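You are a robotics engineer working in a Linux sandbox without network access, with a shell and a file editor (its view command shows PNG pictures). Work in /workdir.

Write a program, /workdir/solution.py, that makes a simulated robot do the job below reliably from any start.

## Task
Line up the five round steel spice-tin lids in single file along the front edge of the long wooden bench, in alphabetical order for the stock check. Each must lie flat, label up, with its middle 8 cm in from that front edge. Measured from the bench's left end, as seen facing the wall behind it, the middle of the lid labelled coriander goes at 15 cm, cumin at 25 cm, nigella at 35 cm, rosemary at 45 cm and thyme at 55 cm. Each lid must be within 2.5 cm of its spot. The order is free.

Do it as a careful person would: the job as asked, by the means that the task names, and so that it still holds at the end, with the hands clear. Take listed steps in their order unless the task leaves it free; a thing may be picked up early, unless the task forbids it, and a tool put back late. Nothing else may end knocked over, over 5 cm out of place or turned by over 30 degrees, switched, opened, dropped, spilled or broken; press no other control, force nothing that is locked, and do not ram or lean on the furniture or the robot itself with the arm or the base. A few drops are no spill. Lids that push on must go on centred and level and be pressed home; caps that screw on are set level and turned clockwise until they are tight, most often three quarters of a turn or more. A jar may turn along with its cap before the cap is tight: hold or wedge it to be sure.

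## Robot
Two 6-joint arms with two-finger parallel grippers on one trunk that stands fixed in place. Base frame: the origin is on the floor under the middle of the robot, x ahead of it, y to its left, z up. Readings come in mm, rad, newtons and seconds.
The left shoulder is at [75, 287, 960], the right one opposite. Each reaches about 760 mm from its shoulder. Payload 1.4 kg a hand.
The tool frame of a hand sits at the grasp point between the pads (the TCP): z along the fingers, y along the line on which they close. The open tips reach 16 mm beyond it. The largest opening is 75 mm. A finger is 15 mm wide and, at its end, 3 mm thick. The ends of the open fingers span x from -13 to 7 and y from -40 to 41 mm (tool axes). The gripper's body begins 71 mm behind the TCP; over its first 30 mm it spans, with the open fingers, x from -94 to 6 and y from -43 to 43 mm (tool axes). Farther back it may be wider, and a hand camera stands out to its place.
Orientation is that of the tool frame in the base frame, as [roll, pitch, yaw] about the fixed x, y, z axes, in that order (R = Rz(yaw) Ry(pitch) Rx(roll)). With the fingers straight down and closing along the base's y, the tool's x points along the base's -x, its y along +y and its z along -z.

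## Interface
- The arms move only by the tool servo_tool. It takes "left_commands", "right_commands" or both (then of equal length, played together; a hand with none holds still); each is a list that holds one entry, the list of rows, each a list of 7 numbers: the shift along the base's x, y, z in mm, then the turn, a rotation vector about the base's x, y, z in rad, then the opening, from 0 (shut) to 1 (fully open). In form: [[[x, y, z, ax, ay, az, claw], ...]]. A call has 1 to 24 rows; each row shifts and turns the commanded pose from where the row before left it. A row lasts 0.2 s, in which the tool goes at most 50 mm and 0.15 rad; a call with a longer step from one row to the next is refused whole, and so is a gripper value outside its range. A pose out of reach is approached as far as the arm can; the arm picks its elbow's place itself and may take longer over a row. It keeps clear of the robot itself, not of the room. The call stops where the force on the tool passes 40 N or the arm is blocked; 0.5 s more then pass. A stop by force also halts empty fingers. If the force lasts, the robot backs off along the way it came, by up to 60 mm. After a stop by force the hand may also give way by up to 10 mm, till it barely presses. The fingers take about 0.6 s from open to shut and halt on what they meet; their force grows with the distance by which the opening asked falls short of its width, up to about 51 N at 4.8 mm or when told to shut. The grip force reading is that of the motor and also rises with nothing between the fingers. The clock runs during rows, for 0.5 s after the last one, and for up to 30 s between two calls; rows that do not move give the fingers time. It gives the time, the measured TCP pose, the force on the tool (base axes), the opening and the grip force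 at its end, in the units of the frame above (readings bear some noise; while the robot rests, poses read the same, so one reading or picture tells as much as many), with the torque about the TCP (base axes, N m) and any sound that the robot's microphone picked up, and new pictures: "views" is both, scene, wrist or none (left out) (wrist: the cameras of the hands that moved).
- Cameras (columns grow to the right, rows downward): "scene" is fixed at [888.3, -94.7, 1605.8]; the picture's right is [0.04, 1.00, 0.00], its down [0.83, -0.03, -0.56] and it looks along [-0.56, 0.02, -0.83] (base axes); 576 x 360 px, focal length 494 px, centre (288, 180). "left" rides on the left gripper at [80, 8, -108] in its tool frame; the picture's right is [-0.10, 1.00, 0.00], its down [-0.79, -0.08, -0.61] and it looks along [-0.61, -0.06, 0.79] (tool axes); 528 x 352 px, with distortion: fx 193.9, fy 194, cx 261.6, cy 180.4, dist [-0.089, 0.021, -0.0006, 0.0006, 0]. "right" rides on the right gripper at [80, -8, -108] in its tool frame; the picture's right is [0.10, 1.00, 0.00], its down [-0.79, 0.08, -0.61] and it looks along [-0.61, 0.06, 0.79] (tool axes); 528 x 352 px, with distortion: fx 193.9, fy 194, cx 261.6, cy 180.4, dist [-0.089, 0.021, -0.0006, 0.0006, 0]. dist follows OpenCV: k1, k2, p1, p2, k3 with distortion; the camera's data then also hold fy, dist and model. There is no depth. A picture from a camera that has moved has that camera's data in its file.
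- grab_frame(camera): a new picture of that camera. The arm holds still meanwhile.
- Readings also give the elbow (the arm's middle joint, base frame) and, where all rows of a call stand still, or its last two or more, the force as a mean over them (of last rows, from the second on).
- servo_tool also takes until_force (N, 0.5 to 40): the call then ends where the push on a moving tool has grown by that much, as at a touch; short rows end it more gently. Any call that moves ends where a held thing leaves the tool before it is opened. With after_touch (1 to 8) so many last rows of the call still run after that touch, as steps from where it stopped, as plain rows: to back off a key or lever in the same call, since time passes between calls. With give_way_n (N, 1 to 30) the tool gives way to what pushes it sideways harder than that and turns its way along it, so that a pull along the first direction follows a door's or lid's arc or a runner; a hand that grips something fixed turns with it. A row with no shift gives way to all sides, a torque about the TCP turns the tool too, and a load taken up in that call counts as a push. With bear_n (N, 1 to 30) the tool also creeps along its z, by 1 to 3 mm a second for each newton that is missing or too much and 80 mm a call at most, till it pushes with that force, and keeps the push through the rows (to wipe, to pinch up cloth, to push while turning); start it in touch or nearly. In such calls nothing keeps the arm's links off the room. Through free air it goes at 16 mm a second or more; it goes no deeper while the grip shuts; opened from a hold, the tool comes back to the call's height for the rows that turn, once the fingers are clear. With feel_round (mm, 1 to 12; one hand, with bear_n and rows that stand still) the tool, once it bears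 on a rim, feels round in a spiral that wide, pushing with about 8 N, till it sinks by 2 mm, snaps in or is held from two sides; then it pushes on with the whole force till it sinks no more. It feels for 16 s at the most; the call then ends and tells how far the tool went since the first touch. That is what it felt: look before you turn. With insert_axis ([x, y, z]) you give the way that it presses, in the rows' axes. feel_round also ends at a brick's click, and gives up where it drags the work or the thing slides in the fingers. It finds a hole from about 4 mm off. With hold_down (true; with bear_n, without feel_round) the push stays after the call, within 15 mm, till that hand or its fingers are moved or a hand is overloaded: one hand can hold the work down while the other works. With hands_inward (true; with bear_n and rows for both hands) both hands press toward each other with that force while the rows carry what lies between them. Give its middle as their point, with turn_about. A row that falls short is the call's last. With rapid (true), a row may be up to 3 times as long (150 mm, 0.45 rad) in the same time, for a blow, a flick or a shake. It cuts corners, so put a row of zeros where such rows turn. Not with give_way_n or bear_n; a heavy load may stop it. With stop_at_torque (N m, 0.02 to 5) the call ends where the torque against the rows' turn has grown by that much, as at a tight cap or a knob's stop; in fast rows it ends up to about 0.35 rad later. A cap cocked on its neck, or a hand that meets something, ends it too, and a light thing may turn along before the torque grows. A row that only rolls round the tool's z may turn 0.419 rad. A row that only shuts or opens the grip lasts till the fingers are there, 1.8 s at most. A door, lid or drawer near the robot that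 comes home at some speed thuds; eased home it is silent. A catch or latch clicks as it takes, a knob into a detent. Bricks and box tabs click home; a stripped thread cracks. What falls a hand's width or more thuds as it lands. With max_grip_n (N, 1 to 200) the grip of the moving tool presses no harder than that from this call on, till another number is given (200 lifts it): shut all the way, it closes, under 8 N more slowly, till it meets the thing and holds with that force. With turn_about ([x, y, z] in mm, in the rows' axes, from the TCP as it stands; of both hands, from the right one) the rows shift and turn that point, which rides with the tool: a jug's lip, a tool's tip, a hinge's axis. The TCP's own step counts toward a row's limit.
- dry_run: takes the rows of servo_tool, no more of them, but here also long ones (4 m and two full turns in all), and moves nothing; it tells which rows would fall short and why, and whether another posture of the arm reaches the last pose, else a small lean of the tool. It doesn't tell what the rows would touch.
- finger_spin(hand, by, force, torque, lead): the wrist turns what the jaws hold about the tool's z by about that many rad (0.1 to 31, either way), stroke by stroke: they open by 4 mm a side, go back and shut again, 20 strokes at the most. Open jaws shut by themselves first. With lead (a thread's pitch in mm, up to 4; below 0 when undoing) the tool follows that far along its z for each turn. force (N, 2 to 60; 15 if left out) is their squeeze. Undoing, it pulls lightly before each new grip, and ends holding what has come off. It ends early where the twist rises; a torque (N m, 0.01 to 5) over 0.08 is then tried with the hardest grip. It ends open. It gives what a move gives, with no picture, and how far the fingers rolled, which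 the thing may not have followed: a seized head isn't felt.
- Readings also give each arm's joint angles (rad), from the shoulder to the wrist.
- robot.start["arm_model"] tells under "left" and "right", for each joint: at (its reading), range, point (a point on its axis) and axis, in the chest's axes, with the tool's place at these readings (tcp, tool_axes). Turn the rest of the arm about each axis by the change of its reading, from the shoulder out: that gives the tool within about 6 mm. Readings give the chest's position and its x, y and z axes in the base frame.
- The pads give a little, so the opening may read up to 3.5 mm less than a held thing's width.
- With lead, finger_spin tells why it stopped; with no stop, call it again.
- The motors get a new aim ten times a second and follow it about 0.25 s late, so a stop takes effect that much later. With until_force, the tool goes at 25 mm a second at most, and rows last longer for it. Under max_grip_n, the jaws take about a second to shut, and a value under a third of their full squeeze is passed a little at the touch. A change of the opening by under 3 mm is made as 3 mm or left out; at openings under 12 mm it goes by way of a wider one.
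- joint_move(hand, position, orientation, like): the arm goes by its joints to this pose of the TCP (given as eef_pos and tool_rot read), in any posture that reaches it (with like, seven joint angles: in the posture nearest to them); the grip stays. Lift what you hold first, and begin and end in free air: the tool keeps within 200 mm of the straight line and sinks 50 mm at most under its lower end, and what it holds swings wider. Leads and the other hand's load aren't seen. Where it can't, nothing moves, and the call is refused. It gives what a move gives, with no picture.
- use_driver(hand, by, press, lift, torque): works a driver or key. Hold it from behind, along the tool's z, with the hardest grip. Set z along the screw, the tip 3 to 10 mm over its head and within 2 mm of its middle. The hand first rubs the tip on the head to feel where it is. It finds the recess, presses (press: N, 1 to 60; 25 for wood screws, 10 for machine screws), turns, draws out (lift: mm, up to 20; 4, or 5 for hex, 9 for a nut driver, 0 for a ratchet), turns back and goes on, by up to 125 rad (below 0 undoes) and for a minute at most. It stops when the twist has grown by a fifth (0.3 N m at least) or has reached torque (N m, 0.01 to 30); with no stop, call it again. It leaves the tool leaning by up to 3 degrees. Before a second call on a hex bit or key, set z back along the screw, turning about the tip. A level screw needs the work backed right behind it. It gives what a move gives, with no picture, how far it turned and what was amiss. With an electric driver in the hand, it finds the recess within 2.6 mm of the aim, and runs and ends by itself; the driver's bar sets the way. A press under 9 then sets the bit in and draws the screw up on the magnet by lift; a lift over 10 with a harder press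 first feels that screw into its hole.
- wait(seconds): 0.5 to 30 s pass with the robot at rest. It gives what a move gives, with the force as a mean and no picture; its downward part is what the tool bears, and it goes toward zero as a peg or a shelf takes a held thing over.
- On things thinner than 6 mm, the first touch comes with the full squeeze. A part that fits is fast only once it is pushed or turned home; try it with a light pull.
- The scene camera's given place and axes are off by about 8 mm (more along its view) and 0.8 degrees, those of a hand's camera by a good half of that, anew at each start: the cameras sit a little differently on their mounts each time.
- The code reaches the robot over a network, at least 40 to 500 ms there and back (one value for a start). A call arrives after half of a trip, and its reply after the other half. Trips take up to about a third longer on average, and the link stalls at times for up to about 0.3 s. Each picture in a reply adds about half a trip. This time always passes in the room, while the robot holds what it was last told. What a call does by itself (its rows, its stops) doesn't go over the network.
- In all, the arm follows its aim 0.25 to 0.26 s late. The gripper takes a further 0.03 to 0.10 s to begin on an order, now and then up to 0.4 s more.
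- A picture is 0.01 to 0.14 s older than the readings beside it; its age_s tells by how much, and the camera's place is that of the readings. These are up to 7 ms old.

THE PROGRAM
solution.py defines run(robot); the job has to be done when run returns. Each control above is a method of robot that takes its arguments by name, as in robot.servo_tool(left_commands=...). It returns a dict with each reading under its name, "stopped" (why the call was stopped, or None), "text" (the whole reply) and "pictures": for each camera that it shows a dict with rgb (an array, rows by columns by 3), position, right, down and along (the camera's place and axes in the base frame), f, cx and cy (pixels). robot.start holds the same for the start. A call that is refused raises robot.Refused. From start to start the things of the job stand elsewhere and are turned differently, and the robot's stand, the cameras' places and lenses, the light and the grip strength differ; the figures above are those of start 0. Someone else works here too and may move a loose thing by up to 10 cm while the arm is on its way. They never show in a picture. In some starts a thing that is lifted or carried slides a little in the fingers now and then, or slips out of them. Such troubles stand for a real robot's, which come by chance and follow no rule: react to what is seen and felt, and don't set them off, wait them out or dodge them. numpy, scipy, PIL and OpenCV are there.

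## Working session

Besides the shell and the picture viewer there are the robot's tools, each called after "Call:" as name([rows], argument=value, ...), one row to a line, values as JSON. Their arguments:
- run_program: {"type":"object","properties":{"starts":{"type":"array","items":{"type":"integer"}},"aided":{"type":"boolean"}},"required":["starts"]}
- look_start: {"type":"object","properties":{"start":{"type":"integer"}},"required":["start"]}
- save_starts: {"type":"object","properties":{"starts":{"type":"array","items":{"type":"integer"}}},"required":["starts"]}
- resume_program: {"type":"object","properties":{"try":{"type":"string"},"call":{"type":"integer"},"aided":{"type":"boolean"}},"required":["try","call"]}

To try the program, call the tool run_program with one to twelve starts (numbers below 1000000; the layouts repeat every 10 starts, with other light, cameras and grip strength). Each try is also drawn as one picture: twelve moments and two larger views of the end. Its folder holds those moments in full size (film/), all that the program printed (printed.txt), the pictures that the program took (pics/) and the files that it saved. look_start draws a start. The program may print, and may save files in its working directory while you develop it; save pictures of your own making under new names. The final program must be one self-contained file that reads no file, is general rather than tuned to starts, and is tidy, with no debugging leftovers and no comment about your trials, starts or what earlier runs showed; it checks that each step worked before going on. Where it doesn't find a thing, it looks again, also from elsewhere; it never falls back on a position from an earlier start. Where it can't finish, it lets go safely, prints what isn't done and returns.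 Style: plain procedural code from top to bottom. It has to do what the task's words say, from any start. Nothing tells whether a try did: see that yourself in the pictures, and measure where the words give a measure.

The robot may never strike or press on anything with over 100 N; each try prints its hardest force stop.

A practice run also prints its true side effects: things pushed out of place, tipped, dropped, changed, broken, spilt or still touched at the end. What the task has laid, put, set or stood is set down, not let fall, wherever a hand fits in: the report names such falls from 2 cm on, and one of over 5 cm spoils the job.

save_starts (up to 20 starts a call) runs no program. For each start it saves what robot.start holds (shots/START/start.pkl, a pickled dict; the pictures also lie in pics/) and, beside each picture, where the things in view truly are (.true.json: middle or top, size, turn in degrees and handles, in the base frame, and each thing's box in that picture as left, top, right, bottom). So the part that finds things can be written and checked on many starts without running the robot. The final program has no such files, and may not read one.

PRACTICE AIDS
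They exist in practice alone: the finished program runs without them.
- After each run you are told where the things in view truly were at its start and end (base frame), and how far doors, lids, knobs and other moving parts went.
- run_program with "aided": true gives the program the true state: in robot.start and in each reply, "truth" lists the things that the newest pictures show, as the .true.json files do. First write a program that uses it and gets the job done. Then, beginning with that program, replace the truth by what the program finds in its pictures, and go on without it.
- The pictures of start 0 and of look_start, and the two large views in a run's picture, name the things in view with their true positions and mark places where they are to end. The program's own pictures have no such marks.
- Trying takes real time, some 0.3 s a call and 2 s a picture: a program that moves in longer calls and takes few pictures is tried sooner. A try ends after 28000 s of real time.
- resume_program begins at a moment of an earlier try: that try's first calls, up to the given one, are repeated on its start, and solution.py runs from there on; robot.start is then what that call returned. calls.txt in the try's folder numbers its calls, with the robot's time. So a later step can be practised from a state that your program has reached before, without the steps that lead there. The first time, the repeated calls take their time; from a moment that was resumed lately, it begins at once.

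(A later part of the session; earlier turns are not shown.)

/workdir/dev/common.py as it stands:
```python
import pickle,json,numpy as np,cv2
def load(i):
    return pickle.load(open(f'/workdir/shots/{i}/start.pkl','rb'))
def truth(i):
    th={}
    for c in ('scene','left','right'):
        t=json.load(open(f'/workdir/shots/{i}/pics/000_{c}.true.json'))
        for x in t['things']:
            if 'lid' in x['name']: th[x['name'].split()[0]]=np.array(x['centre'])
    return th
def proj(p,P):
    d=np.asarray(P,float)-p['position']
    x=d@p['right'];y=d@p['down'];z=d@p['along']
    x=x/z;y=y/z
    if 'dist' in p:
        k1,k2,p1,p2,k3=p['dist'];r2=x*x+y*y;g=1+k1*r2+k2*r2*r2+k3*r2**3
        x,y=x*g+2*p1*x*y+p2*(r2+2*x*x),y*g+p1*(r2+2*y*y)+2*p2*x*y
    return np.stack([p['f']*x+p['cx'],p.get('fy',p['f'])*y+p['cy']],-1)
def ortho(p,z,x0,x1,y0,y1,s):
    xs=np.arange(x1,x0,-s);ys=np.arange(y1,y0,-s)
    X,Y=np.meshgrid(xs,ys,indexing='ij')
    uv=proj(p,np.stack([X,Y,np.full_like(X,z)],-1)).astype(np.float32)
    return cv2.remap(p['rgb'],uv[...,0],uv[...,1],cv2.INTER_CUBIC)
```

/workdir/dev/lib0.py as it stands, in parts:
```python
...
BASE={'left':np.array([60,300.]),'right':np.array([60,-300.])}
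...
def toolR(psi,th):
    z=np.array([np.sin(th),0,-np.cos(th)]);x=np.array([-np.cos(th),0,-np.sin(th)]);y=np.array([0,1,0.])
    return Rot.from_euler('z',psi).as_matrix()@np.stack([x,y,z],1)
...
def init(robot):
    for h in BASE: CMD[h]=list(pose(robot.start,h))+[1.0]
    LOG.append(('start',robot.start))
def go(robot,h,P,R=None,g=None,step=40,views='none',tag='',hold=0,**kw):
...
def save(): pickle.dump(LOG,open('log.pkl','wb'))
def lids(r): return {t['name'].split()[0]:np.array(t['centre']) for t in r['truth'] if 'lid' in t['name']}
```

View /workdir/dev/t.png

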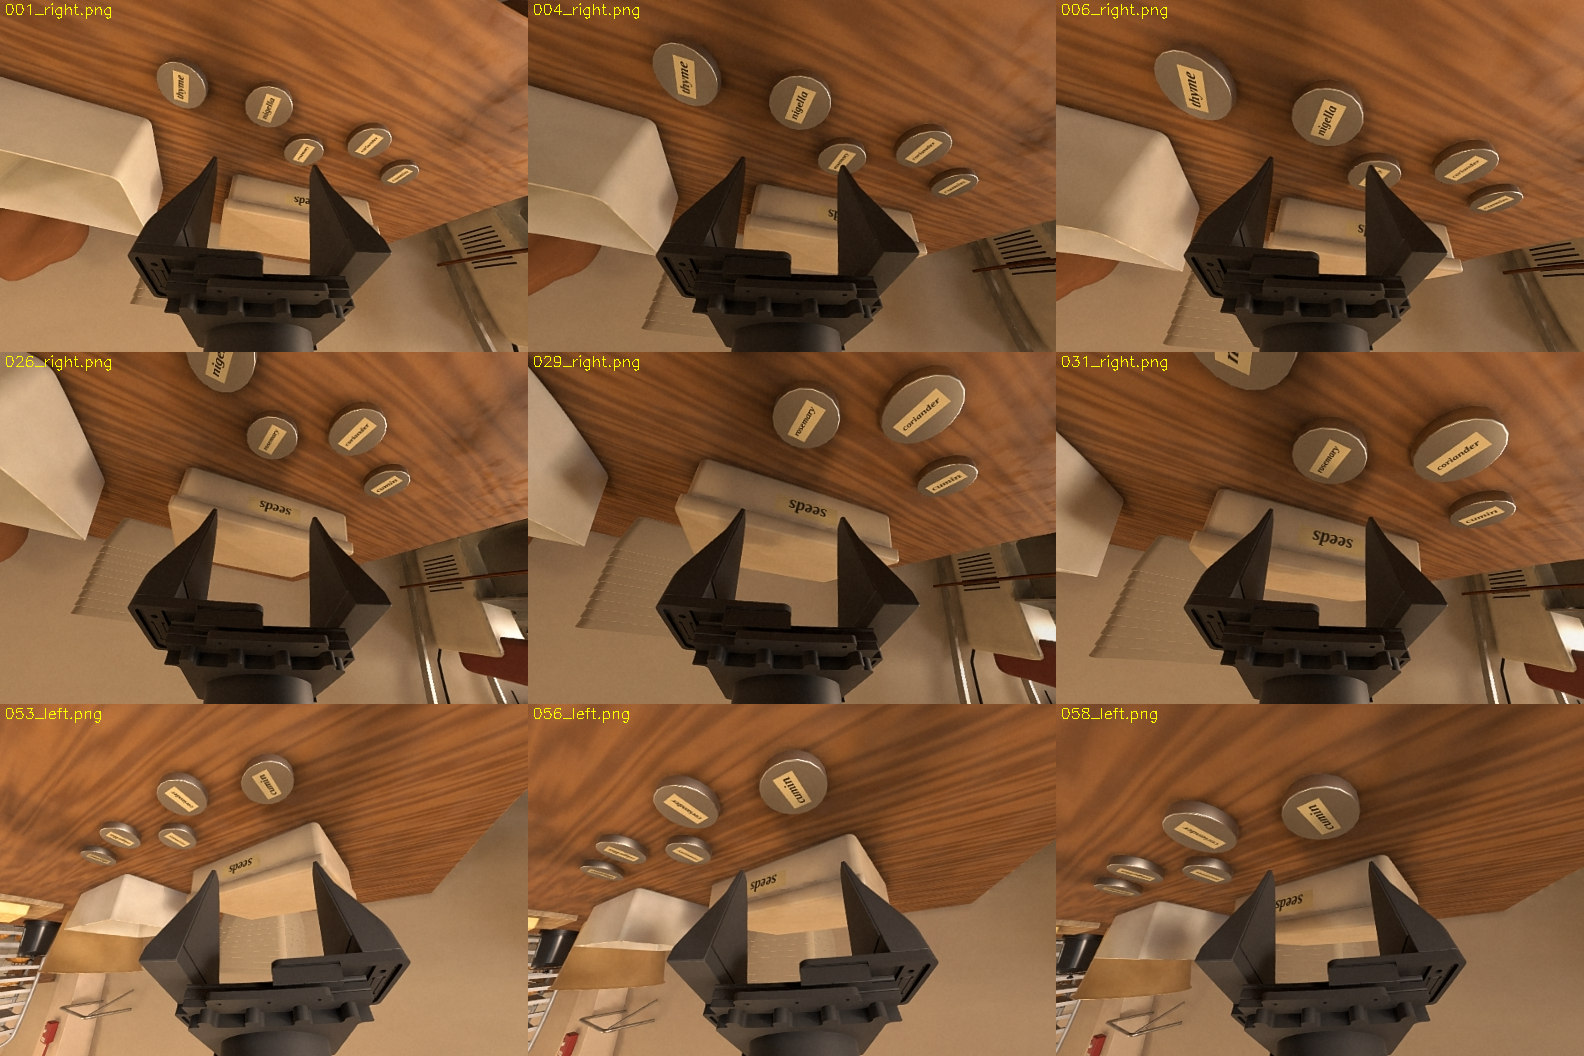

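```bash
cd /workdir; python3 -c "
import cv2,numpy as np
P='runs/003_start0/pics/'
a=cv2.imread(P+'031_right.png')[30:150,220:470];b=cv2.imread(P+'058_left.png')[60:220,90:340];c=cv2.imread(P+'006_right.png')[70:210,150:400]
m=np.vstack([a,b,c]);m=np.clip(m*1.3,0,255).astype(np.uint8)
cv2.imwrite('dev/t.png',cv2.resize(m,None,fx=3.6,fy=3.6,interpolation=cv2.INTER_CUBIC))
"
```

```text
(no output)
```

View /workdir/dev/t.png

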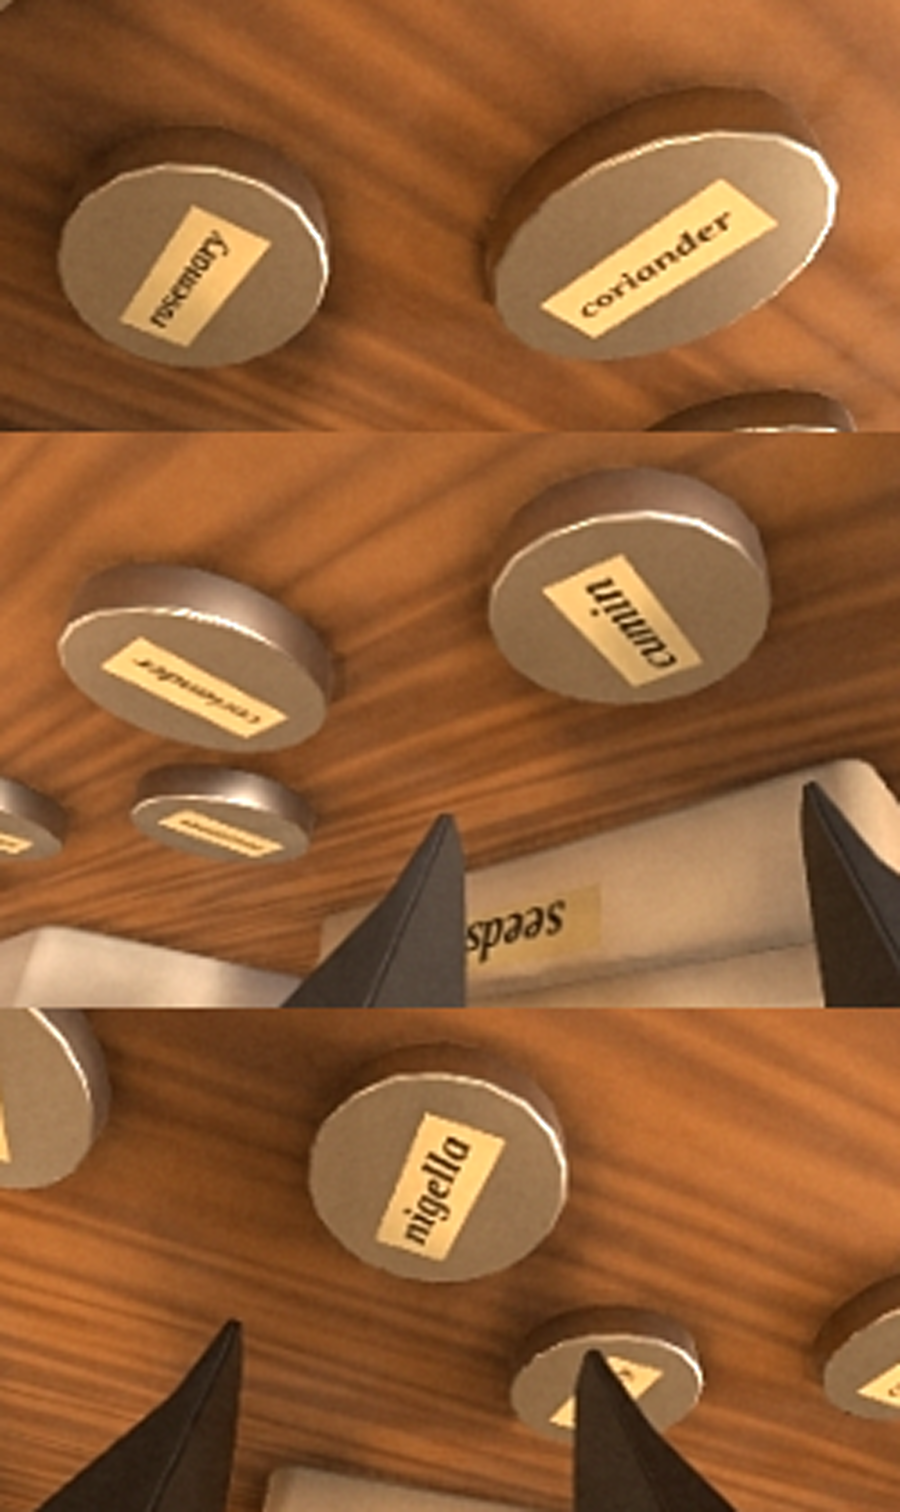

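```bash
cd /workdir; cat > dev/t1.py <<'E'
import sys; sys.path.insert(0,'/workdir/dev')
from common import *
out=[]
for i,h in ((7,'right'),(13,'right'),(3,'right'),(15,'right'),(19,'left'),(5,'left')):
    s=load(i);p=s['pictures']['scene'];c=proj(p,s['pictures'][h]['position']);t=proj(p,s[h+'_eef_pos'])
    im=(255*(p['rgb']/255.)**.55).astype(np.uint8)
    im=cv2.copyMakeBorder(im,100,100,100,100,0)
    x,y=int(c[0]-30),int(c[1]+15)
    im=cv2.resize(im[y+100-60:y+160,x+100-70:x+170],None,fx=4,fy=4,interpolation=cv2.INTER_CUBIC)
    for q in (c,t): cv2.circle(im,(int((q[0]-x+70)*4),int((q[1]-y+60)*4)),4,(255,0,0),1)
    out.append(im)
cv2.imwrite('dev/t.png',np.vstack([np.hstack(out[:3]),np.hstack(out[3:])])[:,:,::-1])
E
python3 dev/t1.py
```

```text
(no output)
```

View /workdir/dev/t.png

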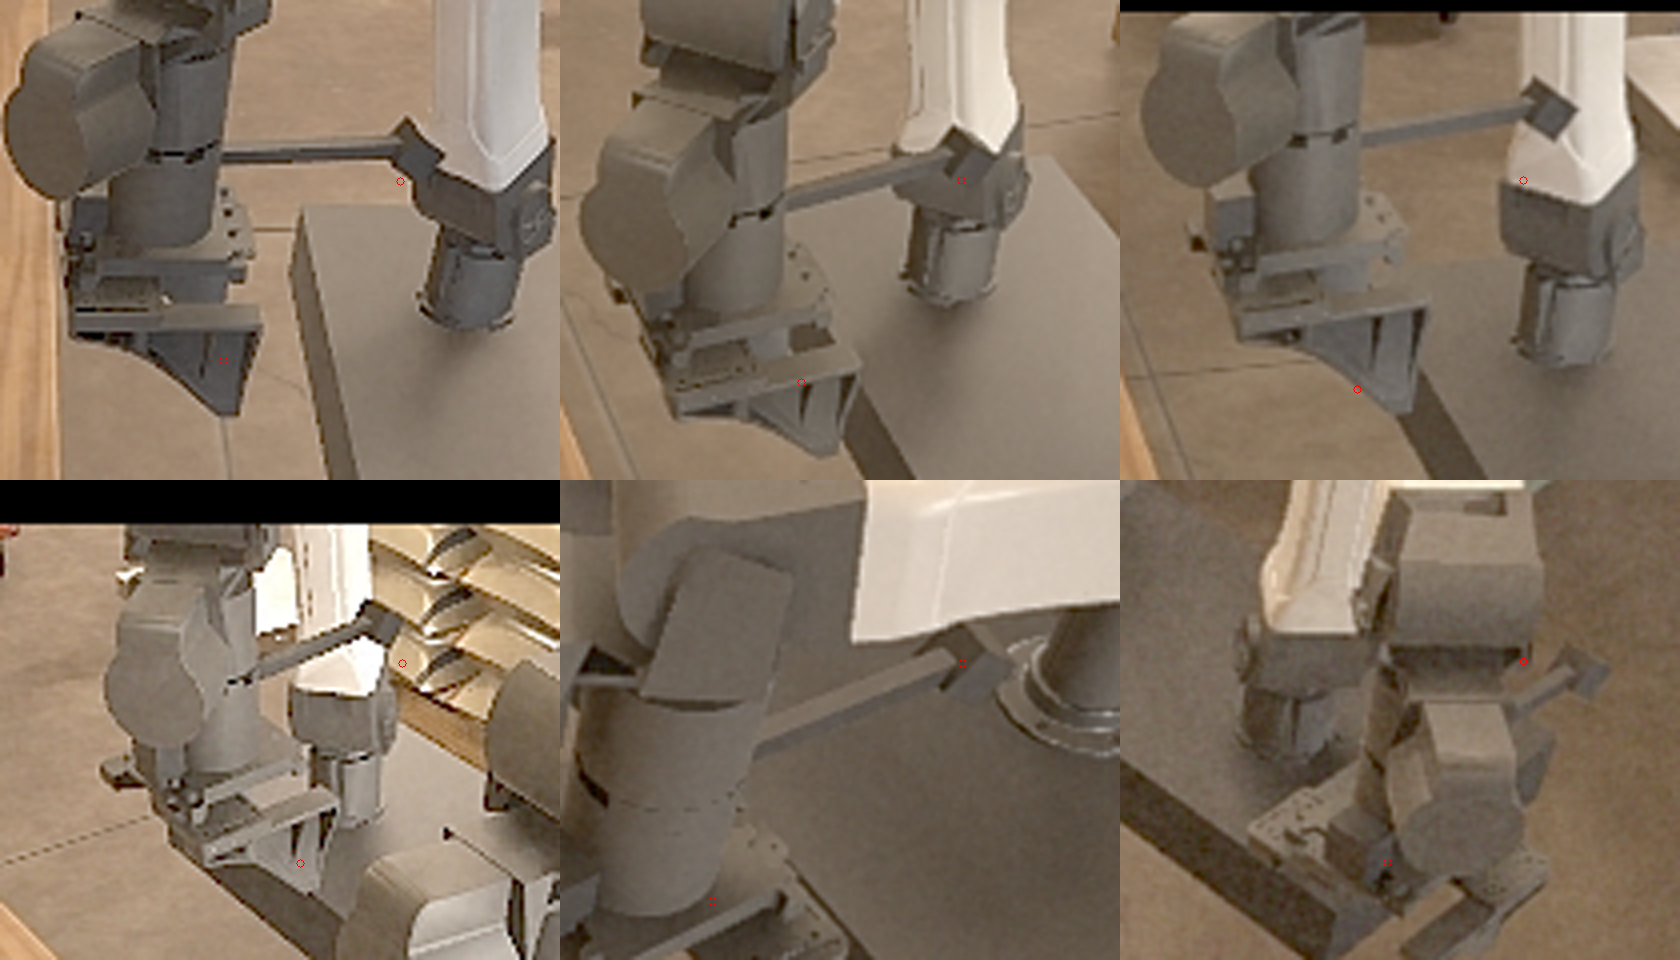

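```bash
cd /workdir; cat dev/lib0.py > solution.py; cat >> solution.py <<'E'
TIP=np.array([6,0,16.])
def at(robot,h,tip,psi,th,**kw):
    R=toolR(psi,np.radians(th));return go(robot,h,np.array(tip)-R@TIP,R,**kw)
def head(h,c):
    d=np.array(c[:2])-BASE[h];return np.arctan2(d[1],d[0]),np.linalg.norm(d)
def park(robot,h,**kw):
    s=1 if h=='left' else -1
    return at(robot,h,[305,s*389,985],s*.35,0,tag='park',**kw)
def run(robot):
    init(robot)
    L=lids(robot.start)
    try:
        park(robot,'left');park(robot,'right',views='both')
        for h in ('left','right'):
            mine=[n for n in L if (L[n][1]>0)==(h=='left')]
            x0=L['coriander'][0]-180
            y=np.clip(L['cumin'][1]+30,100,300) if h=='left' else np.clip(L['nigella'][1],-300,-100)
            at(robot,h,[x0+70,y,1000],0,5,views='wrist',tag='survey',hold=2)
            at(robot,h,[x0+120,y,940],0,5,views='wrist',tag='survey2',hold=2)
            for n in sorted(mine,key=lambda n:L[n][1]):
                c=L[n];psi,r=head(h,c);u=np.array([np.cos(psi),np.sin(psi),0]);th=max(35,43+(r-650)/4)
                at(robot,h,c-60*u+[0,0,100],psi,th-10,views='wrist',tag='far '+n,hold=2)
                at(robot,h,c-35*u+[0,0,35],psi,th,views='wrist',tag='hover '+n,hold=2,step=25)
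                at(robot,h,c-60*u+[0,0,80],psi,th,tag='up')
            at(robot,h,[x0+80,y,900],head(h,[x0+80,y])[0],35,tag='goal',views='wrist',hold=2)
            park(robot,h)
    finally: save()
E
```

```text
(no output)
```

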